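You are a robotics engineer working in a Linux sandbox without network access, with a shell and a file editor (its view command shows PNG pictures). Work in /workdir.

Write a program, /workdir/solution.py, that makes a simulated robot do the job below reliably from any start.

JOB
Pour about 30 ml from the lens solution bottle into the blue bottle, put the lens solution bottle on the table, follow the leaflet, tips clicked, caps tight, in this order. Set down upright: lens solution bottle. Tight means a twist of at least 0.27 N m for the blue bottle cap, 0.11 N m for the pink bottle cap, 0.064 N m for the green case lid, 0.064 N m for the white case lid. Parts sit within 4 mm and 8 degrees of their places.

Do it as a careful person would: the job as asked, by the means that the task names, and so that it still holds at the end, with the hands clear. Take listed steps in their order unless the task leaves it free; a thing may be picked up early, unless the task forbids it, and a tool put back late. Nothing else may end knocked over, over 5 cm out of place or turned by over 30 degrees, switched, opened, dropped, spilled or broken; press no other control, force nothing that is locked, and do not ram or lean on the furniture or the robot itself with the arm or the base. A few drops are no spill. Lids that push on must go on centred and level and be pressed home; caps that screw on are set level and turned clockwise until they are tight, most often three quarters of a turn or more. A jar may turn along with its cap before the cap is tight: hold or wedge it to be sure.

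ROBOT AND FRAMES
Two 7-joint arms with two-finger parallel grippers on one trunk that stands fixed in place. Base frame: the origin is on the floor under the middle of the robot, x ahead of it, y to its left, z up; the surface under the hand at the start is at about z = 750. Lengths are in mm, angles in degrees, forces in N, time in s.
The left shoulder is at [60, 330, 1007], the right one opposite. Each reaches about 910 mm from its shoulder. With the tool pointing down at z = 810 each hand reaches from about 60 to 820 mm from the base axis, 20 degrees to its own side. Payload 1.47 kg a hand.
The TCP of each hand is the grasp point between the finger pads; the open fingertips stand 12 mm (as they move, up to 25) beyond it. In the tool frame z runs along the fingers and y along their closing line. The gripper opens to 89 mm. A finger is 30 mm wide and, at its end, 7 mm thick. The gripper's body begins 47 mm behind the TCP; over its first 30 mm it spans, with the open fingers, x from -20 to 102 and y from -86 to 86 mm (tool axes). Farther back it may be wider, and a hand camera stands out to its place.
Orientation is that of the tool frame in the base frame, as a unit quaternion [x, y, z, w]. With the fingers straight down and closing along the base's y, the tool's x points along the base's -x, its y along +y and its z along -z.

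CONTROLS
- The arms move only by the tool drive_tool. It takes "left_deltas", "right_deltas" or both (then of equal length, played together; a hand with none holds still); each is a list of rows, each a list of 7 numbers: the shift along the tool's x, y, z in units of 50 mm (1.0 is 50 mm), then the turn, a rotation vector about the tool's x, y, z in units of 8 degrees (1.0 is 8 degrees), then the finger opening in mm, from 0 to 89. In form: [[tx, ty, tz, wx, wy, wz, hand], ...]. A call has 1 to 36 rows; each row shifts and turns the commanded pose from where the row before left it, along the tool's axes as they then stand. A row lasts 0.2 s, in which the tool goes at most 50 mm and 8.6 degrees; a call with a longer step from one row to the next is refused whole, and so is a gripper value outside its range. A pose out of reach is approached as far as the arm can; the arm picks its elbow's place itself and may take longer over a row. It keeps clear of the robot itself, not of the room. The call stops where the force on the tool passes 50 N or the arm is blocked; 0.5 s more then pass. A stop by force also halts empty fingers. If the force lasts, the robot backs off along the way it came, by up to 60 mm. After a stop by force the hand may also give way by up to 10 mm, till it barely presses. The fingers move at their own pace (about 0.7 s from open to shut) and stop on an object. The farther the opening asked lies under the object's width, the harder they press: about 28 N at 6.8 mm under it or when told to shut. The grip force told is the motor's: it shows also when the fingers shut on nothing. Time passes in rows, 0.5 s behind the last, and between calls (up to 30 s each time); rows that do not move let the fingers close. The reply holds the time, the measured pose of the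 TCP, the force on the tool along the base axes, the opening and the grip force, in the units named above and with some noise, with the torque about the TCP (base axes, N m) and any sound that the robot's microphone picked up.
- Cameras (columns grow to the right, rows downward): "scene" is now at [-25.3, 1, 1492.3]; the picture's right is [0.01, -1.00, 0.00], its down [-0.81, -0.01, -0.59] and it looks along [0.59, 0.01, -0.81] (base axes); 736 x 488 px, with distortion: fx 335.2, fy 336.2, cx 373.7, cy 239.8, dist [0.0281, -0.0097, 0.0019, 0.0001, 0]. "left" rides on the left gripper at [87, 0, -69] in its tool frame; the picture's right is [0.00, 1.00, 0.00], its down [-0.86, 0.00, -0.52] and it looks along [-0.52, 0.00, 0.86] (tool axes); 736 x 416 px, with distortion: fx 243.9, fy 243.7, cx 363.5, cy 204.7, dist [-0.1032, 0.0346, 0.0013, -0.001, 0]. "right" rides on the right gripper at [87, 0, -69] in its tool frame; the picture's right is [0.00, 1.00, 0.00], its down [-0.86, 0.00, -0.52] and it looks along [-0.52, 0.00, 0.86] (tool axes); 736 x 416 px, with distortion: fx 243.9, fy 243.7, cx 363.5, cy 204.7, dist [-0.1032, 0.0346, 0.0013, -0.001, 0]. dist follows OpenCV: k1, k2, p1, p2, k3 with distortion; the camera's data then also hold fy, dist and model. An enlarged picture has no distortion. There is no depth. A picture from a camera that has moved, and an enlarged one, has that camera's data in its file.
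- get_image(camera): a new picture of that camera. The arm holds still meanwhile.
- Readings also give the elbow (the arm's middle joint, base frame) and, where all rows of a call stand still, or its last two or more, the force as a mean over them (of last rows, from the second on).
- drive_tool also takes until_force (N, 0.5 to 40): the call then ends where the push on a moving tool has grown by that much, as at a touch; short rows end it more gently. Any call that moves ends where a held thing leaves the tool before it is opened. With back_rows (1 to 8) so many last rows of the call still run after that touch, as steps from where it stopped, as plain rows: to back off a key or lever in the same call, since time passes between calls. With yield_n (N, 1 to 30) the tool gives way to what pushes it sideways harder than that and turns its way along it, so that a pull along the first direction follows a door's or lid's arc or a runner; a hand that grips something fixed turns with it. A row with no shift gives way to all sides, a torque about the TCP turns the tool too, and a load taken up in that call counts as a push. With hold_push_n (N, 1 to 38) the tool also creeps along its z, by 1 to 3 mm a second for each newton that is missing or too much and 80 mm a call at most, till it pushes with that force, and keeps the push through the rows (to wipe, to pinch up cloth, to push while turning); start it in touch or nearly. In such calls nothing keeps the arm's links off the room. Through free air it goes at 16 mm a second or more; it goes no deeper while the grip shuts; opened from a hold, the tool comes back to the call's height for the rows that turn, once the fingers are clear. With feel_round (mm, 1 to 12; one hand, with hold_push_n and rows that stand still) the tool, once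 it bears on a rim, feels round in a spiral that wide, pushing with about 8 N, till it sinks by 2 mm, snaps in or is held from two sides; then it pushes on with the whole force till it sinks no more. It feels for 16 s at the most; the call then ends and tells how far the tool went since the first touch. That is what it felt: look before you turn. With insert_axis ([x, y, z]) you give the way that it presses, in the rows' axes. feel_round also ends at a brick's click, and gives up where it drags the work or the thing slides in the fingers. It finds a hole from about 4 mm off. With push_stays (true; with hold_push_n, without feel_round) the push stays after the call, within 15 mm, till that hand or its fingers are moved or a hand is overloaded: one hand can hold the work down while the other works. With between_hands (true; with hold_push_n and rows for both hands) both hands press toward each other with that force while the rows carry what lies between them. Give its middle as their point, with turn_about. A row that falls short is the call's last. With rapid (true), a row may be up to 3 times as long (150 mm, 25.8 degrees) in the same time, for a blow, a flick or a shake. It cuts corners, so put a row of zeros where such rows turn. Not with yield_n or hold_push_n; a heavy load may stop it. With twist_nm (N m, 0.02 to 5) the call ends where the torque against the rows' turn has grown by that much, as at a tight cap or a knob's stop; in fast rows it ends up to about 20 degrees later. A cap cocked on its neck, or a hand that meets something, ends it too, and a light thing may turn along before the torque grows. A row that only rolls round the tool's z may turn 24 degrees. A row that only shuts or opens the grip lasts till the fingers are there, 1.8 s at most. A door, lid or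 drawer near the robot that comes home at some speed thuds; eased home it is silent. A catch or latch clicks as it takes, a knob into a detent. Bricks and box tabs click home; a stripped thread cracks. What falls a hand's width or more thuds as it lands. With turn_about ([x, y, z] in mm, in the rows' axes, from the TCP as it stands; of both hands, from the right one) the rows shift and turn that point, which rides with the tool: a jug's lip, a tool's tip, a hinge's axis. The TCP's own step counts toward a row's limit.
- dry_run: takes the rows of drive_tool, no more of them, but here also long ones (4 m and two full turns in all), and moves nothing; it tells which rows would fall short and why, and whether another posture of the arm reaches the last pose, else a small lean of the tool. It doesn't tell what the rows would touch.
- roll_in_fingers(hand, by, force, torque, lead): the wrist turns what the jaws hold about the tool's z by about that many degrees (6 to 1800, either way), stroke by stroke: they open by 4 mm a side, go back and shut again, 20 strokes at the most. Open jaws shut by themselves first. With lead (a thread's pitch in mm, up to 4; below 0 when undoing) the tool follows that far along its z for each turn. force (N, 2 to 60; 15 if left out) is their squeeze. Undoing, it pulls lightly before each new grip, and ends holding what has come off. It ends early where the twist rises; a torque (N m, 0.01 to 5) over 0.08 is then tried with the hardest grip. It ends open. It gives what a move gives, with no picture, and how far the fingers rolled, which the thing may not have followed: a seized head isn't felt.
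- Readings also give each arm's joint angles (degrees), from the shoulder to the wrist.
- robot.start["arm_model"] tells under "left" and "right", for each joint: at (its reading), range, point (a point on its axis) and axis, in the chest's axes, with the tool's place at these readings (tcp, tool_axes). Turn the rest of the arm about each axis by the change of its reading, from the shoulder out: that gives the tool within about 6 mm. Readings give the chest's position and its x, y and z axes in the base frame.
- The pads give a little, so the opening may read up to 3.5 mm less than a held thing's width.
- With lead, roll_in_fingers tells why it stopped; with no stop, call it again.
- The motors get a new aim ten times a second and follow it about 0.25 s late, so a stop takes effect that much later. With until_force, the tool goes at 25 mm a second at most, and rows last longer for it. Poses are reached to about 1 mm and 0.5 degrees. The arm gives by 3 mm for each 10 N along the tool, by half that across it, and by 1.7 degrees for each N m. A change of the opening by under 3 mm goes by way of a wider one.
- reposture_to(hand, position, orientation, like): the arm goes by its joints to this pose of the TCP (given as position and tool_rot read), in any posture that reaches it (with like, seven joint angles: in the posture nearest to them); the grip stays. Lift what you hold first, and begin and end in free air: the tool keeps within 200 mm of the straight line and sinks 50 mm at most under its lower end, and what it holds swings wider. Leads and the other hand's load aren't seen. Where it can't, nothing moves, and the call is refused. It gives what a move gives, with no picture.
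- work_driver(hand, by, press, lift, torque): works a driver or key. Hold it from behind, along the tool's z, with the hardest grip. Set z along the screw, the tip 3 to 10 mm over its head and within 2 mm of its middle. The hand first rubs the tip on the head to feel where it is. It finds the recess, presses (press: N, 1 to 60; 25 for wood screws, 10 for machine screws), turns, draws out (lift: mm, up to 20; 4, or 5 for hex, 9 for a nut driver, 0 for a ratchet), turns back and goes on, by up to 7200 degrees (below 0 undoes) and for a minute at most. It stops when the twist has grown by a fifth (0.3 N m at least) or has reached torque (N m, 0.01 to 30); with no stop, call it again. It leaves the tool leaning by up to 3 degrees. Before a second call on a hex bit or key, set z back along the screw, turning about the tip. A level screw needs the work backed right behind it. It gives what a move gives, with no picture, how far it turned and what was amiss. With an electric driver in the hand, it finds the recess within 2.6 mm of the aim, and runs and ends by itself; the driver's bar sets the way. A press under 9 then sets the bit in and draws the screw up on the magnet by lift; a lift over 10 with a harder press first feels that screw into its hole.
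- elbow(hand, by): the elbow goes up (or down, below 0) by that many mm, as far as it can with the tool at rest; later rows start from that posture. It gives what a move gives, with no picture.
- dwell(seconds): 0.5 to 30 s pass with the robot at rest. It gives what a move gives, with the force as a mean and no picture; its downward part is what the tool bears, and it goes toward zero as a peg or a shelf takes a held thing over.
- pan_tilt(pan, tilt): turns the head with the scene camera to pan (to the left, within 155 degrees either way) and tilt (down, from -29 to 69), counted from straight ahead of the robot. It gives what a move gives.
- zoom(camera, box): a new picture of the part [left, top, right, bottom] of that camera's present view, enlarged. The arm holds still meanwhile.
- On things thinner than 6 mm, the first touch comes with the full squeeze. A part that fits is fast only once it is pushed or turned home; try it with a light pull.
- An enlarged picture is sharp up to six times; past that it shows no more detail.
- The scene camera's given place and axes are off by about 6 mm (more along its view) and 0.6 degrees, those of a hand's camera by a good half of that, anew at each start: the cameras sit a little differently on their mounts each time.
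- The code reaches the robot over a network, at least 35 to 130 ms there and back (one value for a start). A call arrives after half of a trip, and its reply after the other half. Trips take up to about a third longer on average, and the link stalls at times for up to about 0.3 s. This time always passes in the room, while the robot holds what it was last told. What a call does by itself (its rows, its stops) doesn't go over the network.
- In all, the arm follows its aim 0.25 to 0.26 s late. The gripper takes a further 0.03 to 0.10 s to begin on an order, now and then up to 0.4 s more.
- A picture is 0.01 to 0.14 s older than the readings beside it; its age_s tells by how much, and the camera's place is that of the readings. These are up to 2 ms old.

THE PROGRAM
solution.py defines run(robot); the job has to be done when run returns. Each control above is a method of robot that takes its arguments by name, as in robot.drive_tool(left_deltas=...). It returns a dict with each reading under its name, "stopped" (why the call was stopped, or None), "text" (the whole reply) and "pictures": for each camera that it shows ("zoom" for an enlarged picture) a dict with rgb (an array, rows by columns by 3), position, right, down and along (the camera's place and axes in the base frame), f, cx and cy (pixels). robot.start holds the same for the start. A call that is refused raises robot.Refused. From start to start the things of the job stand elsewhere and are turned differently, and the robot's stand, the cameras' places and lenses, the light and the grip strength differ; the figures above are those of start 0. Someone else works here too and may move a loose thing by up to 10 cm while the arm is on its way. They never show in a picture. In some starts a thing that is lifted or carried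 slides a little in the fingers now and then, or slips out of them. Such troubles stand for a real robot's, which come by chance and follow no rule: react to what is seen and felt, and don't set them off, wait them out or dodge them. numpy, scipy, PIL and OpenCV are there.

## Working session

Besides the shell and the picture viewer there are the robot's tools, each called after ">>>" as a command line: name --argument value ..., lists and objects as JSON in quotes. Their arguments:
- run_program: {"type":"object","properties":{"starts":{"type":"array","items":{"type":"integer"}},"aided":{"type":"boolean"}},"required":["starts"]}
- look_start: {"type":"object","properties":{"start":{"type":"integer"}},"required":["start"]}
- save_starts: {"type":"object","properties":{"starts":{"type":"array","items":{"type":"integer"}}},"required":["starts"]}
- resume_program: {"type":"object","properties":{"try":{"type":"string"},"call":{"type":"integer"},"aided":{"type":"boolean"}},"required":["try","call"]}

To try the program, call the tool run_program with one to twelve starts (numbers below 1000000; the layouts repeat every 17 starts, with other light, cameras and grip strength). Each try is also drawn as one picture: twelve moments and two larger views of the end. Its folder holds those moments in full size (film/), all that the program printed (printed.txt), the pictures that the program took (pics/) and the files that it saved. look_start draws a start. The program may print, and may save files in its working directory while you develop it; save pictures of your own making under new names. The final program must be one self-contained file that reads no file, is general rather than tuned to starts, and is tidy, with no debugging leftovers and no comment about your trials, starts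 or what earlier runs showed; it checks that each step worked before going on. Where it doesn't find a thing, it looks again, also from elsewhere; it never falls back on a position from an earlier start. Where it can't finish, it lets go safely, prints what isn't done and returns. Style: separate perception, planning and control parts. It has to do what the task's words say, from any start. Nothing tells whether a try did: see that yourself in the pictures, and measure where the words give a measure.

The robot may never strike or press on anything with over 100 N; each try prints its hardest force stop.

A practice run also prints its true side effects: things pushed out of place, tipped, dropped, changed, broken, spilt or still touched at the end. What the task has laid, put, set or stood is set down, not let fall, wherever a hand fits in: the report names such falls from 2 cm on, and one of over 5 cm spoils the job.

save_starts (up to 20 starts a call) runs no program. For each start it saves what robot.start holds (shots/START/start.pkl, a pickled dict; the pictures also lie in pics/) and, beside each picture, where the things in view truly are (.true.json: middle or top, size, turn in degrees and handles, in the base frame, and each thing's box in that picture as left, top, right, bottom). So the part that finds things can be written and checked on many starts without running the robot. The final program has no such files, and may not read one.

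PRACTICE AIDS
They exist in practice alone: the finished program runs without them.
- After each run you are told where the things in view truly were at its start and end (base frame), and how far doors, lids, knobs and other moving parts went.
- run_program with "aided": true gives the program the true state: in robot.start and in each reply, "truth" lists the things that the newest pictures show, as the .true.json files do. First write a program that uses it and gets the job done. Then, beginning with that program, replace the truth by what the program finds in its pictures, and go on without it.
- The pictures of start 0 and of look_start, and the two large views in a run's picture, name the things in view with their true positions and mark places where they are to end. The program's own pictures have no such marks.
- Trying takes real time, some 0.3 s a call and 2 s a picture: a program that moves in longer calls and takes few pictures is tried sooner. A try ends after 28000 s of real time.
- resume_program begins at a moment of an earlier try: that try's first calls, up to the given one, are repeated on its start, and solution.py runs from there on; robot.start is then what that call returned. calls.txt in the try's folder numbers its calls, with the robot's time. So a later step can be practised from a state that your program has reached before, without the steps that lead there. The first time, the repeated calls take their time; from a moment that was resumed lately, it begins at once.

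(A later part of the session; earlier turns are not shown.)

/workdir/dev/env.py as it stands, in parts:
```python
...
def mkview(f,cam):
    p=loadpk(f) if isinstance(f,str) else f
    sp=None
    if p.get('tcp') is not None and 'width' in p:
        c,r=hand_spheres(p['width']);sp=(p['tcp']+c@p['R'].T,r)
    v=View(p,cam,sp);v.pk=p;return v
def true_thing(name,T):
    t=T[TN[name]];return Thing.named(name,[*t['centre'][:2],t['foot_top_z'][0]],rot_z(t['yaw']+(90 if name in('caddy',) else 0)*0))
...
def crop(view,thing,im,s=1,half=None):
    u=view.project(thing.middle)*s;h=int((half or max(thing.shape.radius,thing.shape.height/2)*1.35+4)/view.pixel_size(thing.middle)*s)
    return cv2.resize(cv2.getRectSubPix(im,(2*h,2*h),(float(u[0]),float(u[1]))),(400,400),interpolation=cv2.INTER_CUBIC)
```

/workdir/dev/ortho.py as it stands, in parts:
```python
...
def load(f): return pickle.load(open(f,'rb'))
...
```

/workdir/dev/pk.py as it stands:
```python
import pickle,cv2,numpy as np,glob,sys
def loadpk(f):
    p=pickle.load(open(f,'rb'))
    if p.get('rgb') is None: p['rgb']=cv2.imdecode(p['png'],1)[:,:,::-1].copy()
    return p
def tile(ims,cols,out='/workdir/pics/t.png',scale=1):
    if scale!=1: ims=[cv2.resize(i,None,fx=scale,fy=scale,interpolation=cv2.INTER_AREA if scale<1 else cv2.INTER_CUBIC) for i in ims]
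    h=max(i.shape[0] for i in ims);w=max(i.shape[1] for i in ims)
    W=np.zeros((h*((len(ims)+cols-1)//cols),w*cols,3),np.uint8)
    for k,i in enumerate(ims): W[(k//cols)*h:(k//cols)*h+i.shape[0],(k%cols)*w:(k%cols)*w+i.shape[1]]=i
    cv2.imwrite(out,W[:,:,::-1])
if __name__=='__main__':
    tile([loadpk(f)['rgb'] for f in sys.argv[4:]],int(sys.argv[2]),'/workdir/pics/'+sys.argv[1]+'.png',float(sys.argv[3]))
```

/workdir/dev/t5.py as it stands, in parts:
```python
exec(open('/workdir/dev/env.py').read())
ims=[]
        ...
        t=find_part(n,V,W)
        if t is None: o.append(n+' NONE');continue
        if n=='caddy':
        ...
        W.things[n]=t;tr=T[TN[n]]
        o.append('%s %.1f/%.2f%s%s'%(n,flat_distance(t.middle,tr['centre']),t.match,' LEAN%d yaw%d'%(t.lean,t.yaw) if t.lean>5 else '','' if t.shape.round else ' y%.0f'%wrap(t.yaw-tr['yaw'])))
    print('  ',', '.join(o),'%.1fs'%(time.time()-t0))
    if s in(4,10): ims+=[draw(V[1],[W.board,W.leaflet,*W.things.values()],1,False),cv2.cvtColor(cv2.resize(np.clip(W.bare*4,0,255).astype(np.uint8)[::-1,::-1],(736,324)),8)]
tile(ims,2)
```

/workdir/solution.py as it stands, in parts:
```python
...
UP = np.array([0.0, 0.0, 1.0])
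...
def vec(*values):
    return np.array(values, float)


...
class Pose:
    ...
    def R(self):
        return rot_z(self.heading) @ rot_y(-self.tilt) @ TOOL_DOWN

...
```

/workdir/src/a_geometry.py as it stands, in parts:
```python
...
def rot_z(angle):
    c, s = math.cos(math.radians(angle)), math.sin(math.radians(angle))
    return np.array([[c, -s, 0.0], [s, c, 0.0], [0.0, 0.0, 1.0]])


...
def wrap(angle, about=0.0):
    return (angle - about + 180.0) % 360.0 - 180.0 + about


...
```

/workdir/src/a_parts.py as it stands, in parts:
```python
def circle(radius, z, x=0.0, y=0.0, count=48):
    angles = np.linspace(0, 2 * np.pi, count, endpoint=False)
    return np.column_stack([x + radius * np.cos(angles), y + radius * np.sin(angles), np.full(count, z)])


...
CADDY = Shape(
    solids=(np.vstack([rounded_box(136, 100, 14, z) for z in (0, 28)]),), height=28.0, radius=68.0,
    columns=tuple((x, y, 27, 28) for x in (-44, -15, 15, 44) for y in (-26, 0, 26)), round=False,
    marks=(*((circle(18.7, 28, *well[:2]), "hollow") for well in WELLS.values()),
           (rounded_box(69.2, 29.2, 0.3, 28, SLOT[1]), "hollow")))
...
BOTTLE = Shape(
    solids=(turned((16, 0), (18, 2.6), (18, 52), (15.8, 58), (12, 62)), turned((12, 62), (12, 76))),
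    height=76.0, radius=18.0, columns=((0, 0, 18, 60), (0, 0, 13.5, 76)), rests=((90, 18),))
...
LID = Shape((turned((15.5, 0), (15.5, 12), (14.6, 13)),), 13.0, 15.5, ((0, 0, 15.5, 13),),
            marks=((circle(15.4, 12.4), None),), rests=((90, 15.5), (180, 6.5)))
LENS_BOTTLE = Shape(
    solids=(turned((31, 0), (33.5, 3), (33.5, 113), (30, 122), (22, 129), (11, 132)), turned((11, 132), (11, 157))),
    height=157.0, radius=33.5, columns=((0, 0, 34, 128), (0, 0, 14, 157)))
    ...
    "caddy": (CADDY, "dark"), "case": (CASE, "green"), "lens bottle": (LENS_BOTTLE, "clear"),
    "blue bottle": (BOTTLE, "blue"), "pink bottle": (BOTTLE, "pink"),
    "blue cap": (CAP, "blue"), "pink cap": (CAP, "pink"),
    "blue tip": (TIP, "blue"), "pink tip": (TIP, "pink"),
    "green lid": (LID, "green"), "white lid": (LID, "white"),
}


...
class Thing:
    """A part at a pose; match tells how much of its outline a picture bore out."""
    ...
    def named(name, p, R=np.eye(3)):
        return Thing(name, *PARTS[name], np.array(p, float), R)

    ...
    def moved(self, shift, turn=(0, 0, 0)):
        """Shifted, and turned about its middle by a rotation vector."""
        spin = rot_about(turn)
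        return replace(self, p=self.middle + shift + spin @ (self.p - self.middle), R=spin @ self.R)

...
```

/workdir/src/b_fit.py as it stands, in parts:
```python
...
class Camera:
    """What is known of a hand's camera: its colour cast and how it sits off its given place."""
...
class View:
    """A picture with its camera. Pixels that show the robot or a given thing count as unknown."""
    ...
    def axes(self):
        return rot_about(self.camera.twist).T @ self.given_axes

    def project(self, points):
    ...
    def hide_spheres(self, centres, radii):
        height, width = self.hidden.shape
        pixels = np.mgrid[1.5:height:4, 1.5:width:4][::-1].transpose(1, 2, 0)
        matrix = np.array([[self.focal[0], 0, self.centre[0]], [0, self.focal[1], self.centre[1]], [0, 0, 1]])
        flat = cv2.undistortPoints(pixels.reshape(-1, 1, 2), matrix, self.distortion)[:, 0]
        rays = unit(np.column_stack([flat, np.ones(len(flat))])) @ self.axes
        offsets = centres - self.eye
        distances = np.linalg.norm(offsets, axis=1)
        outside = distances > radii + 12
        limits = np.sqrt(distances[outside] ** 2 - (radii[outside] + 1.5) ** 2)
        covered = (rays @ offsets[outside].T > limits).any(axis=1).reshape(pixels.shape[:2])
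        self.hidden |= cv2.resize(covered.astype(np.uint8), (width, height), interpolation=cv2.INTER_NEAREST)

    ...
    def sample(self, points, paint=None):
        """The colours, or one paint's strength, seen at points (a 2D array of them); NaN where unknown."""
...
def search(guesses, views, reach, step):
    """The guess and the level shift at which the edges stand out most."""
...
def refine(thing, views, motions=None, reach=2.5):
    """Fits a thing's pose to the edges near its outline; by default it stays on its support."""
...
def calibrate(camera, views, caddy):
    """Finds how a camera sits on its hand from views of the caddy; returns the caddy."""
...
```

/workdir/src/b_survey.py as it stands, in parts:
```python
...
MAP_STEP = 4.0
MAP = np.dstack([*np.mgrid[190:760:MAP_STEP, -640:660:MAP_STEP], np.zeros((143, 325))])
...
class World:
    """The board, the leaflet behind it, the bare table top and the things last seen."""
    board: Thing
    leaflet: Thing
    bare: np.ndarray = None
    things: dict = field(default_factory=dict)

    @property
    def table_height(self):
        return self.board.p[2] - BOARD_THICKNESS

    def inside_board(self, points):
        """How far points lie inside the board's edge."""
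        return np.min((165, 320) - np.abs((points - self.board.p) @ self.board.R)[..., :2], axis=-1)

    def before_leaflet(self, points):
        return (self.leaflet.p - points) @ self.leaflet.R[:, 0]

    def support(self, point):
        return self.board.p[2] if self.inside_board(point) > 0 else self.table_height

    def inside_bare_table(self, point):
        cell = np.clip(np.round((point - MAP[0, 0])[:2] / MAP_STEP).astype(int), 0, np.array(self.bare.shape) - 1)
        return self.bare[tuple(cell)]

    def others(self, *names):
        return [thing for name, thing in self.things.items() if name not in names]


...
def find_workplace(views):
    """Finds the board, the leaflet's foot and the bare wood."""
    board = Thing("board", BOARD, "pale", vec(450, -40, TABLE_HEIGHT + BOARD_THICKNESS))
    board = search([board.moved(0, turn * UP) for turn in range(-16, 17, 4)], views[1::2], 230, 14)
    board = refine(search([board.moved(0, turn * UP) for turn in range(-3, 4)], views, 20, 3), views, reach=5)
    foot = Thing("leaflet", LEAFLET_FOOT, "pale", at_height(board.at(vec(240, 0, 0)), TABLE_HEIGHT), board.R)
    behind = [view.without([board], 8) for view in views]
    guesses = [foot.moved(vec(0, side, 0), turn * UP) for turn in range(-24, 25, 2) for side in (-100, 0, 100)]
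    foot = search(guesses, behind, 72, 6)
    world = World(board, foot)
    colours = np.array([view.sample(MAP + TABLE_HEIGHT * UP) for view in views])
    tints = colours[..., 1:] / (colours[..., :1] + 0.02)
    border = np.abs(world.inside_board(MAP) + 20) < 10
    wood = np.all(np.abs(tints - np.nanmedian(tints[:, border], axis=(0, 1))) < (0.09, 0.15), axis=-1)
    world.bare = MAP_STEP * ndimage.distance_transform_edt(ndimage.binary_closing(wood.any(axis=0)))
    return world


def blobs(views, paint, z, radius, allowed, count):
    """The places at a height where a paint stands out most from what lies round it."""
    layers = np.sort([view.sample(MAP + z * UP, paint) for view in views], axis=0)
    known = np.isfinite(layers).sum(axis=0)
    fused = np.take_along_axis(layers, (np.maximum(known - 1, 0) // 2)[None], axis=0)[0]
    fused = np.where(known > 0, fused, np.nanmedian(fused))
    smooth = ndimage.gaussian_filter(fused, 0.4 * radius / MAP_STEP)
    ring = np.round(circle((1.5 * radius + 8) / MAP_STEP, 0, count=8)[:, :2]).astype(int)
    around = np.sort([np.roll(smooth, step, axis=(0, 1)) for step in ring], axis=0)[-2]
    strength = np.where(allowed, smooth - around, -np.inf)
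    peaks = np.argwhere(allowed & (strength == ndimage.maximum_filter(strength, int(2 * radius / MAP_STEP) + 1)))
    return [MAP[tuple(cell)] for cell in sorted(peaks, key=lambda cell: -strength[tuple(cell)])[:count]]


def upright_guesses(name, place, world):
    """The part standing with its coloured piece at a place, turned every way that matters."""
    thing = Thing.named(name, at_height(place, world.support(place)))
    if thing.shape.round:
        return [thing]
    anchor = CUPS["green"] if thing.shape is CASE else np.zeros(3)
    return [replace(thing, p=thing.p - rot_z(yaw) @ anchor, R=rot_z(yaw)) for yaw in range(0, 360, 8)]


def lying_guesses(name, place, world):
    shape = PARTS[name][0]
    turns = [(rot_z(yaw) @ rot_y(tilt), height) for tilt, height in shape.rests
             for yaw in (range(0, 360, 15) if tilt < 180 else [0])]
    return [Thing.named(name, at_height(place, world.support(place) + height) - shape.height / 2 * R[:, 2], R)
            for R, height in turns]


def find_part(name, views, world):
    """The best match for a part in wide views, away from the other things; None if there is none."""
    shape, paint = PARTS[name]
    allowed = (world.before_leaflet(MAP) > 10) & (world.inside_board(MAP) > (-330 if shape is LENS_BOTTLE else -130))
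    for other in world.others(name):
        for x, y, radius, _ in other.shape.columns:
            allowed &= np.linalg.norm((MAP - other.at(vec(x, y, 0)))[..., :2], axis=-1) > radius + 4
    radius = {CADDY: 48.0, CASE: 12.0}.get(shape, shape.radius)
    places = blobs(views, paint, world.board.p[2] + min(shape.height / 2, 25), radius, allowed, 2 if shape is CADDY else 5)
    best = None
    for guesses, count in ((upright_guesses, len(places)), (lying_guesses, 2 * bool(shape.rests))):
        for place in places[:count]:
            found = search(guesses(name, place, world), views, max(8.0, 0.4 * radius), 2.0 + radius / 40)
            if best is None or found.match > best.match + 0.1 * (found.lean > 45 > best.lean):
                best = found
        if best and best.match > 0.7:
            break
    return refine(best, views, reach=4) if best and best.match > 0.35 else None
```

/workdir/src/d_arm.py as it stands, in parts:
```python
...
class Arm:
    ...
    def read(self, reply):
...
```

View /workdir/pics/t.png

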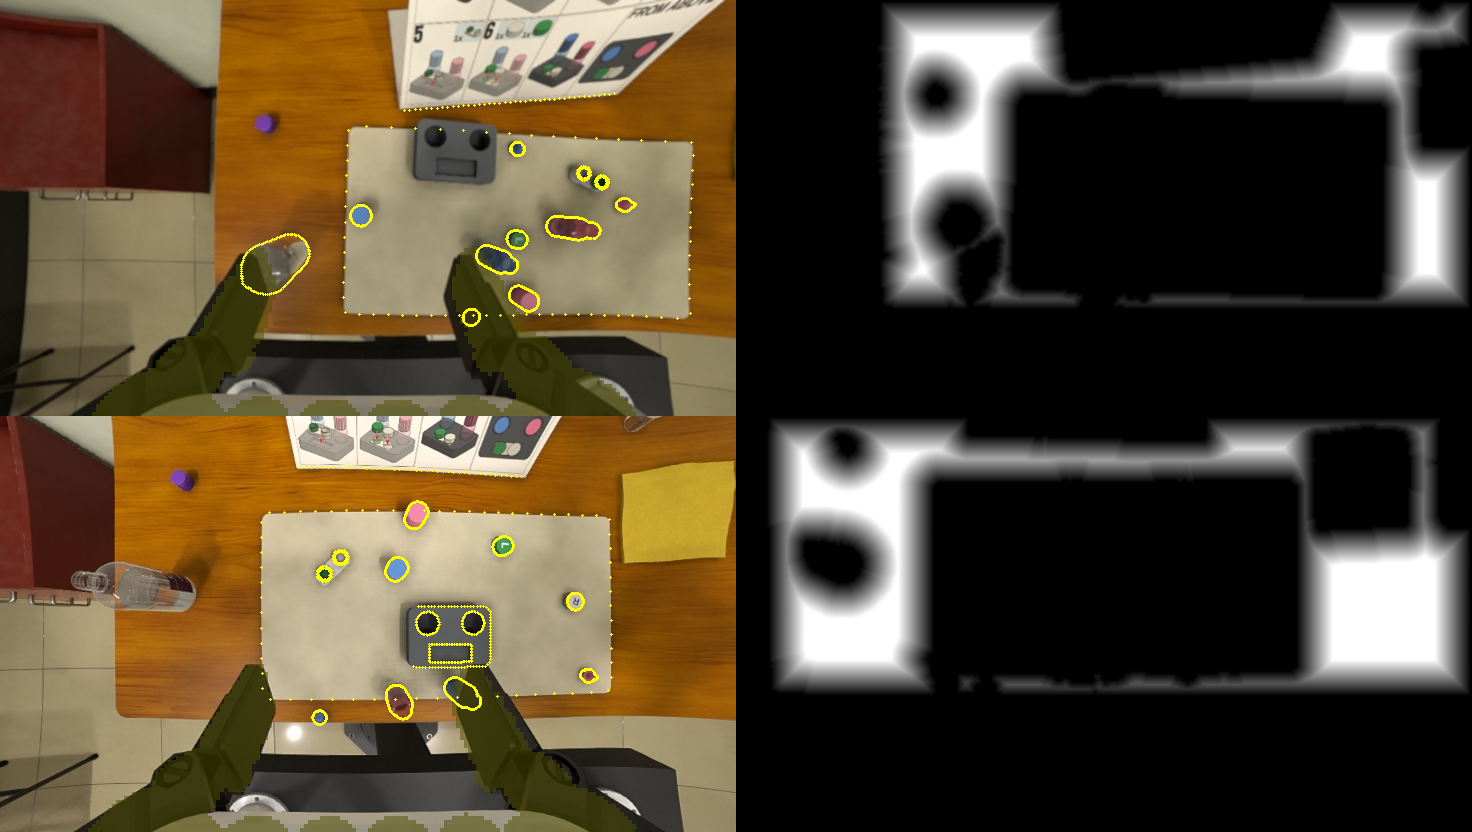

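```bash
cd /workdir && python - <<'EOF'
s=open('src/b_survey.py').read()
old=s[s.index("def blobs"):s.index("def upright_guesses")]
new='''def likeness(colours, paint):
    """How well colours fit a paint, from 0 to 1."""
    light = colours.mean(axis=-1)
    red, green, blue = np.moveaxis(colours, -1, 0) / (light + 0.05)
    cool = np.minimum(9 * (blue - red) - 0.2, 3 - 5 * np.abs(blue - red) - 8 * np.abs(green - 1))
    tests = {
        "blue": lambda: np.minimum(4 * (blue - green) - 0.4, 6 * (green - red)),
        "pink": lambda: np.minimum(5 * (0.6 * red + 0.4 * blue - green), 1 + 3 * np.minimum(red - blue, blue - green)),
        "green": lambda: 5 * (green - np.maximum(red, blue)),
        "dark": lambda: np.minimum(cool, 6 * (0.8 - light)),
        "white": lambda: np.minimum(cool, 5 * (light - 0.7)),
        "clear": lambda: 3 * (blue - 0.3),
    }
    return np.clip(tests[paint](), 0, 1)


def blobs(views, paint, z, radius, allowed, count):
    """The places at a height where a paint stands out most from what lies round it, and by how much."""
    layers = np.sort([likeness(view.sample(MAP + z * UP), paint) for view in views], axis=0)
    known = np.isfinite(layers).sum(axis=0)
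    fused = np.nan_to_num(np.take_along_axis(layers, (np.maximum(known - 1, 0) // 3)[None], axis=0)[0])
    smooth = ndimage.gaussian_filter(fused, 0.4 * radius / MAP_STEP)
    ring = np.round(circle((1.5 * radius + 8) / MAP_STEP, 0, count=8)[:, :2]).astype(int)
    around = np.sort([np.roll(smooth, step, axis=(0, 1)) for step in ring], axis=0)[-3]
    strength = np.where(allowed, smooth - around, 0.0)
    peaks = (strength > 0.08) & (strength == ndimage.maximum_filter(strength, int(2 * radius / MAP_STEP) + 1))
    return sorted(zip(MAP[peaks], strength[peaks]), key=lambda blob: -blob[1])[:count]


'''
s=s.replace(old,new)
old=s[s.index("    places = blobs("):]
new='''    places = blobs(views, paint, world.board.p[2] + min(shape.height / 2, 20), radius, allowed, 2 if shape is CADDY else 4)
    reach, step = max(8.0, 0.4 * radius), 2.0 + radius / 40
    found = [(search(upright_guesses(name, place, world), views, reach, step), strength) for place, strength in places]
    if shape.rests and all(thing.match < 0.6 for thing, _ in found):
        lying = [(search(lying_guesses(name, place, world), views, reach, step), strength) for place, strength in places[:3]]
        found += [(replace(thing, match=thing.match - 0.1), strength) for thing, strength in lying]
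    DBG.append([(int(t.lean), round(t.match, 2), round(float(b), 2)) for t, b in found])
    found = [(thing.match + 0.3 * strength, thing) for thing, strength in found if thing.match > 0.3]
    return refine(max(found, key=lambda entry: entry[0])[1], views, reach=4) if found else None
'''
s=s.replace(old,new)
open('src/b_survey.py','w').write(s)
s=open('src/b_fit.py').read()
s=s.replace("        limits = np.sqrt(distances[outside] ** 2 - (radii[outside] + 1.5) ** 2)","        margin = 1.5 if self.camera.shift.any() else 6.0\n        limits = np.sqrt(distances[outside] ** 2 - (radii[outside] + margin) ** 2)")
open('src/b_fit.py','w').write(s)
s=open('dev/t5.py').read()
s=s.replace("ims=[]","ims=[];DBG=[]").replace("o.append(n+' NONE')","o.append(n+' NONE'+str(DBG[-1]))").replace("%wrap(t.yaw-tr['yaw'])))","%wrap(t.yaw-tr['yaw']))+' '+' '.join('%d:%.2f/%.2f'%d for d in DBG[-1]))").replace("', '.join(o)","'\\n   '.join(o)")
open('dev/t5.py','w').write(s)
EOF
python dev/t5.py
```

```text
0 3 board [ 415.03 -139.32  758.  ] -0.7 0.55 leaf [649.01 -94.18 750.  ] -0.7 0.99 [([416.0, -144.0, 754.0], -90.0), ([746.0, -102.0, 883.0], -91.0)] 0.6s
   caddy 5.1/0.56 y-0 0:0.75/0.36 0:0.37/0.35
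   case 0.2/0.47 y0 0:0.74/0.95 0:0.21/0.71
   lens bottle 2.2/0.54 0:0.81/0.90 0:0.13/0.85 0:0.12/0.85 0:0.11/0.77
   blue bottle 1.4/0.55 0:0.51/0.92 0:0.09/0.58 0:0.79/0.52
   pink bottle 116.2/0.32 0:0.48/0.94 0:0.32/0.91 0:0.09/0.71 0:0.01/0.11 90:0.24/0.94 90:0.37/0.91 90:-0.02/0.71
   blue cap 1.3/0.72 0:0.91/0.95 0:0.23/0.71 0:0.25/0.25 0:0.06/0.18
   pink cap 129.0/0.36 0:0.43/0.91 0:0.13/0.82 0:0.26/0.42 0:0.29/0.22 180:0.33/0.91 90:0.09/0.82 90:0.20/0.42
   blue tip 0.4/0.89 0:0.90/0.93 0:0.17/0.20 0:0.23/0.19 0:0.24/0.18
   pink tip 1.1/0.92 0:0.90/0.95 0:0.23/0.79 0:0.36/0.68 0:0.28/0.37
   green lid 1.1/0.67 0:0.88/0.69 0:0.32/0.15 0:0.33/0.10
   white lid 1.0/1.00 0:0.91/0.34 0:0.23/0.10 2.4s
1 3 board [ 415.28 -173.8   758.  ] -3.1 0.35 leaf [ 672.91 -144.99  750.  ] -3.1 0.98 [([416.0, -172.0, 754.0], -93.0)] 0.6s
   caddy 57.5/0.20 y83 0:0.43/0.36
   case 1.4/0.48 y1 0:0.84/0.93 0:0.23/0.73
   lens bottle 1.7/0.58 0:0.90/0.90 0:0.10/0.83 0:0.07/0.77 0:0.11/0.66
   blue bottle 0.4/0.56 0:0.46/0.93 0:0.69/0.58 0:0.19/0.25 0:0.04/0.11
   pink bottle 1.6/0.63 0:0.18/0.93 0:0.19/0.93 0:0.67/0.87 0:0.08/0.71
   blue cap 1.7/0.72 0:0.92/0.96 0:0.31/0.49 0:0.17/0.39 0:0.12/0.12
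   pink cap NONE[(0, np.float64(0.26), 0.94), (0, np.float64(0.27), 0.93), (0, np.float64(0.13), 0.82), (0, np.float64(0.26), 0.5), (90, np.float64(0.16), 0.94), (90, np.float64(0.22), 0.93), (90, np.float64(0.07), 0.82)]
   blue tip 2.6/0.68 0:0.89/0.86 0:0.19/0.28 0:0.27/0.23 0:0.23/0.18
   pink tip 1.3/0.86 0:0.89/0.96 0:0.31/0.86 0:0.31/0.80 0:0.17/0.44
   green lid 1.7/0.51 0:0.88/0.67 0:0.97/0.67
   white lid 1.2/1.00 0:0.96/0.85 0:0.14/0.13 0:0.46/0.13 0:0.28/0.13 1.8s
2 6 board [413.86 -23.58 758.  ] -2.0 0.67 leaf [641.72  16.09 750.  ] -4.0 1.00 [([411.0, -23.0, 754.0], -92.0), ([732.0, 8.0, 883.0], -95.0)] 1.2s
   caddy 2.5/0.58 y0 0:0.64/0.36
   case 1.8/0.44 y1 0:0.73/0.93 0:0.22/0.77
   lens bottle NONE[(0, np.float64(0.09), 0.86), (0, np.float64(0.09), 0.86), (0, np.float64(0.09), 0.86), (0, np.float64(0.13), 0.86)]
   blue bottle 1.8/0.46 0:0.46/0.94 0:0.70/0.53 0:0.18/0.42 0:0.23/0.14
   pink bottle 167.5/0.23 0:0.42/0.94 0:0.29/0.88 0:0.11/0.72 0:0.06/0.26 90:0.19/0.94 90:0.30/0.88 90:-0.02/0.72
   blue cap 3.6/0.49 0:0.90/0.97 0:0.21/0.61 0:0.12/0.27 0:0.29/0.19
   pink cap 167.9/0.44 0:0.35/0.90 0:0.44/0.84 0:0.15/0.83 0:0.19/0.31 180:0.25/0.90 90:0.34/0.84 90:0.14/0.83
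   blue tip 2.2/0.58 0:0.96/0.90 0:0.17/0.31 0:0.26/0.26 0:0.22/0.24
   pink tip 3.3/0.76 0:0.86/0.96 0:0.13/0.80 0:0.24/0.56 0:0.17/0.42
   green lid 1.1/0.45 0:0.70/0.70
   white lid 2.2/0.63 0:0.99/0.77 0:0.48/0.23 0:0.08/0.15 0:0.16/0.13 3.8s
3 3 board [431.85 -62.22 758.  ] -0.4 0.31 leaf [653.85 -51.94 750.  ] -6.4 0.99 [([433.0, -68.0, 754.0], -91.0)] 0.6s
   caddy 4.7/0.49 y-1 0:0.62/0.30
   case 0.7/0.51 y1 0:0.81/0.93 0:0.20/0.70 0:0.23/0.65
   lens bottle 0.1/0.57 0:0.85/0.86 0:0.14/0.85 0:0.12/0.85 0:0.12/0.83
   blue bottle 1.6/0.51 0:0.46/0.92 0:0.77/0.38 0:0.23/0.25 0:0.07/0.10
   pink bottle 2.8/0.63 0:0.49/0.94 0:0.66/0.89 0:0.14/0.50 0:0.01/0.14
   blue cap 0.9/0.65 0:0.92/0.95 0:0.25/0.44 0:0.16/0.21 0:0.15/0.19
   pink cap 2.2/0.78 0:0.89/0.95 0:0.22/0.68 0:0.05/0.48 0:0.09/0.23
   blue tip 2.2/0.77 0:0.99/0.83 0:0.26/0.34 0:0.25/0.19 0:0.22/0.19
   pink tip 1.3/0.78 0:0.98/0.94 0:0.27/0.54 0:0.19/0.46 0:0.22/0.32
   green lid 0.8/0.67 0:0.80/0.64 0:0.19/0.13
   white lid 1.1/0.86 0:0.99/0.59 1.8s
4 3 board [ 414.37 -157.    758.  ] -1.4 0.74 leaf [ 642.3 -144.9  750. ] 6.6 0.98 [([418.0, -164.0, 754.0], -91.0), ([741.0, -137.0, 883.0], -84.0)] 0.6s
   caddy 6.8/0.66 y-0 0:0.77/0.40 0:0.23/0.10
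   case 2.7/0.43 y-1 0:0.75/0.96 0:0.15/0.69 0:0.18/0.67
   lens bottle 2.8/0.55 0:0.71/0.86 0:0.11/0.82 0:0.09/0.79 0:0.16/0.71
   blue bottle 1.9/0.44 0:0.54/0.93 0:0.69/0.50 0:0.23/0.39 0:0.11/0.09
   pink bottle 2.3/0.59 0:0.37/0.90 0:0.67/0.85 0:0.07/0.72 0:0.03/0.14
   blue cap 1.4/0.59 0:0.90/0.96 0:0.34/0.56 0:0.17/0.30 0:0.28/0.15
   pink cap 2.3/0.72 0:0.84/0.92 0:0.12/0.83 0:0.28/0.66 0:0.19/0.20
   blue tip 2.4/0.73 0:0.99/0.88 0:0.20/0.35 0:0.36/0.23 0:0.45/0.21
   pink tip 3.0/0.90 0:0.88/0.95 0:0.23/0.69 0:0.20/0.35 0:0.13/0.26
   green lid 2.1/0.70 0:0.83/0.63 0:0.35/0.35
   white lid 2.4/0.93 0:0.90/0.83 0:0.27/0.23 0:0.44/0.13 0:0.11/0.10 2.2s
10 6 board [475.21 -11.96 758.  ] 0.3 0.80 leaf [721.2   37.22 750.  ] -1.7 1.00 [([474.0, -11.0, 754.0], -90.0)] 1.3s
   caddy 1.6/0.77 y0 0:0.81/0.35
   case 0.7/0.45 y0 0:0.72/0.93 0:0.23/0.82
   lens bottle 0.8/0.49 0:0.32/0.90 0:0.79/0.89 0:0.16/0.70 0:0.27/0.62
   blue bottle 3.4/0.33 0:0.44/0.93 0:0.68/0.79 0:0.14/0.17 0:0.08/0.11
   pink bottle 0.8/0.46 0:0.44/0.90 0:0.54/0.90 0:0.10/0.70 0:0.13/0.54 90:0.15/0.90 90:0.07/0.90 90:-0.02/0.70
   blue cap 1.2/0.51 0:0.88/0.96 0:0.34/0.42 0:0.17/0.35 0:0.24/0.16
   pink cap 2.4/0.62 0:0.88/0.92 0:0.16/0.80 0:0.14/0.54 0:0.13/0.52
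   blue tip 3.7/0.46 0:0.91/0.73 0:0.24/0.38 0:0.29/0.23 0:0.18/0.19
   pink tip 0.6/0.61 0:0.80/0.92 0:0.13/0.62 0:0.10/0.41 0:0.06/0.23
   green lid 0.4/0.56 0:0.95/0.80 0:0.31/0.20
   white lid 0.4/0.62 0:0.96/0.70 0:0.17/0.13 0:0.18/0.09 3.6s
```

```bash
cd /workdir && python - <<'EOF'
s=open('src/b_survey.py').read()
s=s.replace("3 - 5 * np.abs(blue - red) - 8 * np.abs(green - 1))","3.5 - 4 * np.abs(blue - red) - 5 * np.abs(red + blue - 2 * green))")
s=s.replace("1 + 3 * np.minimum(red - blue, blue - green))","np.minimum(1 + 3 * (red - blue), 6 * (blue - green)))")
s=s.replace("""    world.bare = MAP_STEP * ndimage.distance_transform_edt(ndimage.binary_closing(wood.any(axis=0)))
""","""    wood = ndimage.binary_closing(wood.any(axis=0))
    pieces = ndimage.label(ndimage.binary_opening(wood | (world.inside_board(MAP) > -12), iterations=3))[0]
    table = pieces == np.median(pieces[world.inside_board(MAP) > 0])
    hull = cv2.convexHull(np.argwhere(table)[:, ::-1].astype(np.int32))
    world.on_table = cv2.fillConvexPoly(np.zeros(table.shape, np.uint8), hull, 1) > 0
    world.bare = MAP_STEP * ndimage.distance_transform_edt(wood & world.on_table)
""").replace("    bare: np.ndarray = None\n","    on_table: np.ndarray = None\n    bare: np.ndarray = None\n")
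s=s.replace("allowed = (world.before_leaflet(MAP) > 10) & (world","allowed = world.on_table & (world.before_leaflet(MAP) > 10)\n    allowed &= (world").replace("(world.inside_board(MAP) > (-330 if shape is LENS_BOTTLE else -130))","world.inside_board(MAP) > (-330 if shape is LENS_BOTTLE else -150)")
s=s.replace("2 if shape is CADDY else 4)","6 if shape.round else 3)").replace("max(8.0, 0.4 * radius)","max(8.0, 0.55 * radius)").replace("thing.match + 0.3 * strength","thing.match + 0.2 * strength").replace("round(t.match, 2)","round(float(t.match), 2)")
open('src/b_survey.py','w').write(s)
s=open('src/a_parts.py').read()
s=s.replace('''    "blue bottle": (BOTTLE, "blue"), "pink bottle": (BOTTLE, "pink"),\n''','').replace('''"white lid": (LID, "white"),\n''','''"white lid": (LID, "white"),\n    "blue bottle": (BOTTLE, "blue"), "pink bottle": (BOTTLE, "pink"),\n''')
open('src/a_parts.py','w').write(s)
s=open('dev/t5.py').read()
s=s.replace("' '.join('%d:%.2f/%.2f'%d for d in DBG[-1])","' '.join('%.2f'%d[1] for d in sorted(DBG[-1],key=lambda d:-d[1])[:2])").replace("'\\n   '.join(o)","' | '.join(o)")
open('dev/t5.py','w').write(s)
EOF
python dev/t5.py
```

```text
0 3 board [ 415.03 -139.32  758.  ] -0.7 0.55 leaf [649.01 -94.18 750.  ] -0.7 0.99 [([416.0, -144.0, 754.0], -90.0), ([746.0, -102.0, 883.0], -91.0)] 0.6s
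   caddy 5.1/0.56 y-0 0.77 | case 0.3/0.47 y0 0.74 0.21 | lens bottle 2.2/0.54 0.81 0.12 | blue cap 1.3/0.72 0.91 0.60 | pink cap 1.7/0.74 0.90 0.45 | blue tip 0.4/0.89 0.90 0.30 | pink tip 1.1/0.92 0.90 0.36 | green lid 1.1/0.67 0.88 0.33 | white lid 1.0/1.00 0.91 0.31 | blue bottle 1.4/0.55 0.79 0.26 | pink bottle 0.3/0.63 0.38 0.36 2.2s
1 3 board [ 415.28 -173.8   758.  ] -3.1 0.35 leaf [ 672.91 -144.99  750.  ] -3.1 0.98 [([416.0, -172.0, 754.0], -93.0)] 0.6s
   caddy 2.2/0.58 y-0 0.80 | case 2.3/0.43 y2 0.81 0.24 | lens bottle 2.0/0.47 0.87 0.13 | blue cap 2.4/0.61 0.92 0.51 | pink cap 387.7/0.46 0.46 0.37 | blue tip 1.4/0.74 0.89 0.36 | pink tip 2.7/0.85 0.88 0.32 | green lid 3.7/0.51 0.82 | white lid 1.9/0.95 0.96 0.34 | blue bottle 1.3/0.53 0.68 0.28 | pink bottle NONE[(0, 0.24, 0.95), (0, 0.19, 0.93), (0, 0.23, 0.53), (0, 0.08, 0.43), (0, 0.23, 0.39), (90, 0.21, 0.95), (90, 0.23, 0.93), (90, 0.29, 0.53)] 2.5s
2 6 board [413.86 -23.58 758.  ] -2.0 0.67 leaf [641.72  16.09 750.  ] -4.0 1.00 [([411.0, -23.0, 754.0], -92.0), ([732.0, 8.0, 883.0], -95.0)] 1.3s
   caddy 2.5/0.58 y0 0.75 | case 1.8/0.44 y1 0.73 0.22 | lens bottle 2.2/0.37 0.71 0.39 | blue cap 3.6/0.49 0.90 0.46 | pink cap 2.7/0.61 0.85 0.35 | blue tip 2.2/0.58 0.96 0.28 | pink tip 3.3/0.76 0.86 0.31 | green lid 1.1/0.45 0.70 | white lid 2.2/0.63 0.97 0.32 | blue bottle 1.8/0.46 0.70 0.23 | pink bottle 2.1/0.64 0.64 0.19 3.6s
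3 3 board [431.85 -62.22 758.  ] -0.4 0.31 leaf [653.85 -51.94 750.  ] -6.4 0.99 [([433.0, -68.0, 754.0], -91.0)] 0.6s
   caddy 8.2/0.47 y-0 0.64 | case 0.7/0.51 y1 0.81 0.23 | lens bottle 0.1/0.56 0.85 0.16 | blue cap 0.9/0.65 0.92 0.50 | pink cap 2.2/0.78 0.89 0.41 | blue tip 2.2/0.78 0.99 0.45 | pink tip 1.3/0.78 0.98 0.30 | green lid 0.8/0.67 0.80 0.19 | white lid 1.1/0.86 0.99 | blue bottle 1.6/0.51 0.87 0.29 | pink bottle 2.8/0.63 0.66 0.30 2.1s
4 3 board [ 414.37 -157.    758.  ] -1.4 0.74 leaf [ 642.3 -144.9  750. ] 6.6 0.98 [([418.0, -164.0, 754.0], -91.0), ([741.0, -137.0, 883.0], -84.0)] 0.7s
   caddy 6.8/0.66 y-0 0.75 | case 2.7/0.43 y-1 0.75 0.18 | lens bottle 2.8/0.55 0.71 0.15 | blue cap 1.4/0.59 0.90 0.52 | pink cap 2.3/0.72 0.83 0.51 | blue tip 2.4/0.73 0.99 0.45 | pink tip 3.0/0.90 0.88 0.29 | green lid 2.1/0.70 0.83 0.35 | white lid 2.4/0.93 0.90 0.44 | blue bottle 1.9/0.41 0.74 0.36 | pink bottle 2.3/0.59 0.67 0.17 2.1s
10 6 board [475.21 -11.96 758.  ] 0.3 0.80 leaf [721.2   37.22 750.  ] -1.7 1.00 [([474.0, -11.0, 754.0], -90.0)] 1.3s
   caddy 1.6/0.77 y0 0.83 | case 0.7/0.45 y0 0.72 0.23 | lens bottle 0.8/0.49 0.79 0.34 | blue cap 1.2/0.51 0.88 0.54 | pink cap 2.4/0.62 0.88 0.33 | blue tip 3.7/0.46 0.91 0.29 | pink tip 0.6/0.61 0.80 0.22 | green lid 0.4/0.56 0.95 0.31 | white lid 0.4/0.62 0.96 0.18 | blue bottle 3.4/0.33 0.68 0.22 | pink bottle 0.8/0.46 0.54 0.15 4.1s
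```

```bash
cd /workdir && ls runs/01[234]_start6/*.pkl | sed 's/runs\///' | tr '\n' ' '; sed -n '/^def run/,$p' runs/014_start6/solution.py; cat runs/014_start6/printed.txt | cut -c1-150 | tail -22
```

```text
012_start6/end.pkl 012_start6/held.pkl 012_start6/pouring.pkl 012_start6/pre.pkl 012_start6/v66.pkl 012_start6/v70.pkl 012_start6/v73.pkl 012_start6/v75.pkl 012_start6/v76.pkl 012_start6/v77.pkl 012_start6/v78.pkl 012_start6/v79.pkl 012_start6/v80.pkl 012_start6/v81.pkl 012_start6/v82.pkl 012_start6/v83.pkl 012_start6/w70.pkl 012_start6/w73.pkl 012_start6/w75.pkl 012_start6/w76.pkl 012_start6/w77.pkl 012_start6/w78.pkl 012_start6/w79.pkl 012_start6/w80.pkl 012_start6/w81.pkl 012_start6/w82.pkl 012_start6/w83.pkl 013_start6/end.pkl 013_start6/p00.pkl 013_start6/p01.pkl 013_start6/p02.pkl 013_start6/p03.pkl 013_start6/p04.pkl 013_start6/p05.pkl 013_start6/p06.pkl 013_start6/p07.pkl 013_start6/p08.pkl 013_start6/p09.pkl 013_start6/p10.pkl 013_start6/p11.pkl 014_start6/end.pkl 014_start6/p00.pkl 014_start6/p01.pkl 014_start6/p02.pkl 014_start6/p03.pkl def run(robot):
    robot.start=robot.dwell(seconds=.5)
    L=Arm(robot,'left');A=Arm(robot,'right');L.w=0
    S=np.array([385,372,750.]);B=np.array([511,87,834.])
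    az=-80;pitch=20;gz=72;d=6
    Rg=Rz(az)@Ry(-(90-pitch))@DOWN@Rz(180)
    lipT=Rg.T@(S+[0,0,157]+Rz(az)@[10,0,0]-np.array([383.7,377.9,824.6]))
    az2=-60
    def pose(t,h,back=-18):
        R=Rz(az2)@Ry(t)@Ry(-(90-pitch))@DOWN@Rz(180)
        return B+[0,0,h]-Rz(az2)@[back,0,0]-R@lipT,R
    L.go(*pose(73,17),step=5,turn=1);L.go(*pose(76,12),step=2,turn=.5);L.go(*pose(77,12),step=2,turn=.3);L.show('t77')

    L.go(*pose(79.6,12),step=5,turn=.2)
    for i in range(4):
        robot.dwell(seconds=1);A.zoom(B+[0,0,-35],70,'p%02d'%i)
    L.go(*pose(66,35),step=20,turn=3);L.show('t66')
    A.zoom(B+[0,0,-45],70,'end')
t77 t 39.7 p [476.1 142.1 843.8] dcmd [-1.73 -1.84  0.71] [-0.46  0.02 -0.1 ] F [0.9, -0.4, -2.7] M [-0.04, -0.02, 0.04] w 65.1 27.6 q7 -39.1 []
t66 t 51.1 p [477.9 141.9 850.4] dcmd [-0.98 -0.22  0.27] [-0.35 -0.03 -0.06] F [-0.9, 0.3, -2.8] M [-0.07, -0.02, -0.03] w 65.1 28.0 q7 -44.5 []
```

```bash
cd /workdir && python - <<'EOF'
exec(open('/workdir/dev/env.py').read())
fs=['012_start6/w76','012_start6/w79','012_start6/w80','012_start6/w81','012_start6/w82','012_start6/w83','013_start6/p01','013_start6/p04','013_start6/p10','013_start6/end','014_start6/p03','014_start6/end']
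ims=[]
for f in fs:
    v=mkview(f'runs/{f}.pkl',Camera());t=Thing.named('blue bottle',[511,87,758]);im=crop(v,t.moved(vec(0,0,12)),v.rgb,1,62);cv2.putText(im,f[:3]+f[10:],(5,20),0,.7,(255,255,0),2);ims.append(im)
print(v.eye,v.axes[2])
tile(ims,6,scale=.8)
a=cv2.imread('pics/t.png')
b=np.hstack([cv2.resize(cv2.imread(f'runs/012_start6/{n}.png'),(640,362)) for n in('v70','v80','pouring')])
cv2.imwrite('pics/t.png',np.vstack([a,b]))
EOF
```

```text
[317.5 -49.1 924.4] [ 0.74  0.52 -0.43]
```

View /workdir/pics/t.png

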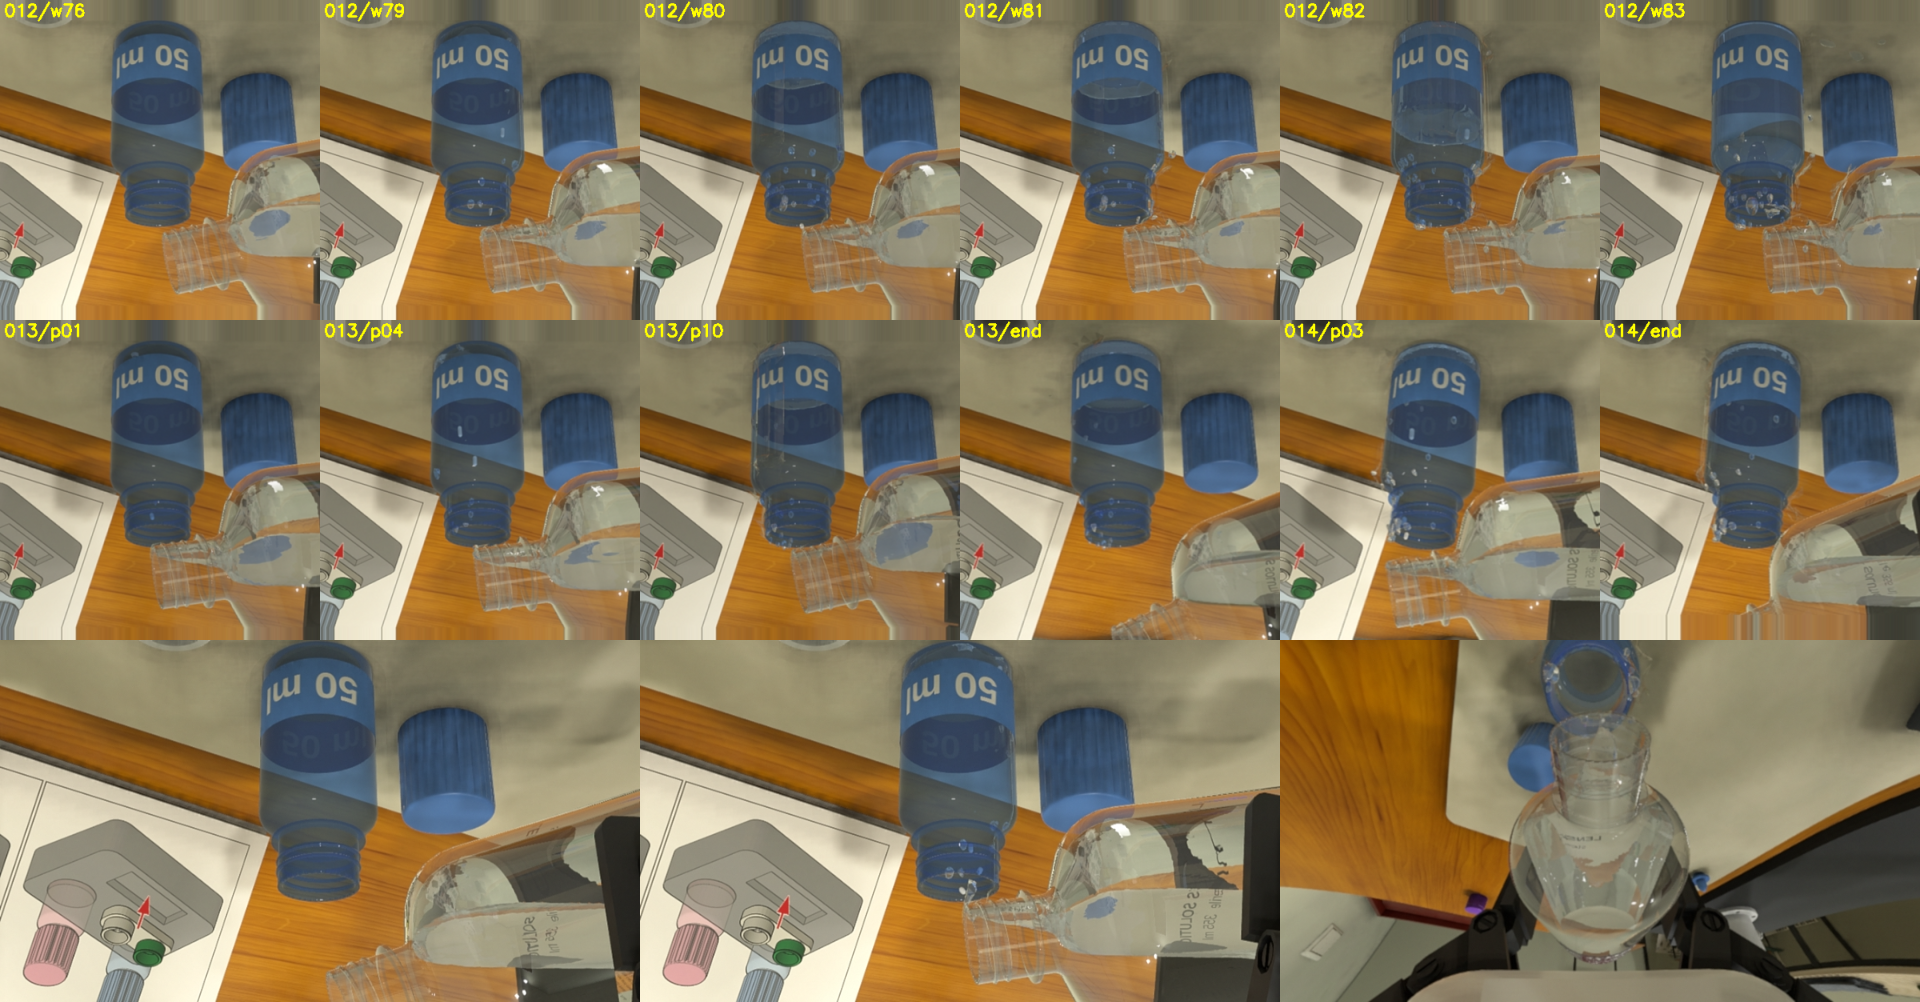

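```bash
cd /workdir && python - <<'EOF'
exec(open('/workdir/dev/env.py').read())
CAM=pickle.load(open('dev/cams.pk','rb'));ims=[]
d=pickle.load(open('shots/0/start.pkl','rb'));print(d['pictures'].keys(),{k:v for k,v in d['pictures']['left'].items() if k!='rgb'},[k for k in d])
for v,foot,yaw in((View(d['pictures']['scene'],Camera()),vec(649,-102,750),-1),(mkview('runs/025_start4/s_left0.pk',Camera(*CAM[4,'left'])),vec(645,-147,750),6)):
    im=v.rgb.copy()
    for lean,c in((15,(255,0,0)),(20,(0,255,0)),(25,(0,0,255)),(30,(255,0,255))):
        P=foot+np.array([[0,210,0],[265*np.tan(np.radians(lean)),210,265],[265*np.tan(np.radians(lean)),-210,265],[0,-210,0]])@rot_z(yaw).T
        P=np.vstack([np.linspace(P[i],P[i+1],20) for i in range(3)]);cv2.polylines(im,[v.project(P).astype(np.int32)],False,c,1)
    ims.append(im[:260,300:])
tile(ims,2,scale=2)
for s,h in CAM:
    o=[]
    for sub in([0,1,2,3],[0,2,3],[0,3]):
        cam=Camera(CAM[s,h][0]);vs=[mkview(f'runs/025_start{s}/c_{h}{k}.pk',cam) for k in sub]
        t=true_thing('caddy',{t['name']:t for t in vs[0].pk['truth']});t=search([t.moved(0,(0,0,a)) for a in range(0,360,90)],vs[:1],6,2);c=calibrate(cam,vs,t)
        v=vs[0];R,p=v.pk['R'],v.pk['tcp'];r=[]
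        for depth in(25,110):
            x=(p+R@vec(0,0,depth)-v.given_eye)@v.given_axes.T;ray=R.T@(x@v.axes);e=R.T@(v.eye-p);r+=list((e+ray*(depth+c.p[2]-757.5-e[2])/ray[2])[:2])
        o.append(np.array(r+[c.p[2]]))
    print(s,h,o[0],o[1]-o[0],o[2]-o[0])
EOF
```

```text
dict_keys(['scene', 'right', 'left']) {'position': array([ 272.7,  153.4, 1217.9]), 'right': array([ 0.,  1., -0.]), 'down': array([0.86, 0.  , 0.52]), 'along': array([ 0.52, -0.  , -0.86]), 'f': 243.9, 'cx': 363.5, 'cy': 204.7, 'fy': 243.7, 'dist': array([-0.1 ,  0.03,  0.  , -0.  ,  0.  ]), 'model': 'radial', 'age_s': 0.049} ['stopped', 'text', 'time', 'left_position', 'left_tool_rot', 'left_wrist_force', 'left_moment', 'left_width', 'left_grip_force', 'left_joint angles', 'left_elbow', 'right_position', 'right_tool_rot', 'right_wrist_force', 'right_moment', 'right_width', 'right_grip_force', 'right_joint angles', 'right_elbow', 'chest position', 'chest axes', 'head pan, tilt', 'pictures', 'arm_model']
2 left [  1.65  -0.5    0.49  -0.8  757.74] [ 0.45 -0.57  0.23 -0.27 -0.19] [-2.44 -0.58 -1.24 -0.28  1.47]
2 right [ -0.82  -0.02  -0.2   -0.36 757.4 ] [ 4.47 -0.48  2.11 -0.17 -1.86] [ 1.   -0.54  0.38 -0.21  0.11]
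10 left [ -0.81  -1.42  -1.66  -1.11 757.66] [-0.04  0.2  -0.02  0.07  0.02] [-2.4   0.19 -1.24  0.07  1.46]
10 right [  1.86  -0.85   1.14  -0.66 757.39] [ 0.75  0.74  0.38  0.32 -0.27] [-1.41  0.32 -0.73 -0.05  1.1 ]
0 left [  0.97   1.77   1.97   1.54 757.42] [ 0.75 -0.48  0.38 -0.31 -0.37] [ 1.84  0.04  0.93  0.09 -1.04]
1 left [  0.99  -1.37  -1.09  -1.58 757.45] [-2.38 -0.32 -1.12 -0.11  1.02] [-4.44  0.11 -2.15  0.21  2.23]
3 left [  0.1    0.08   1.49   0.66 757.31] [ 3.21  0.34  1.5   0.14 -1.35] [ 2.75  0.33  1.31  0.12 -1.17]
4 left [  2.36   3.86   2.49   3.74 757.4 ] [ 1.37  0.01  0.62  0.02 -0.53] [-0.14 -0.21 -0.12 -0.17  0.36]
```

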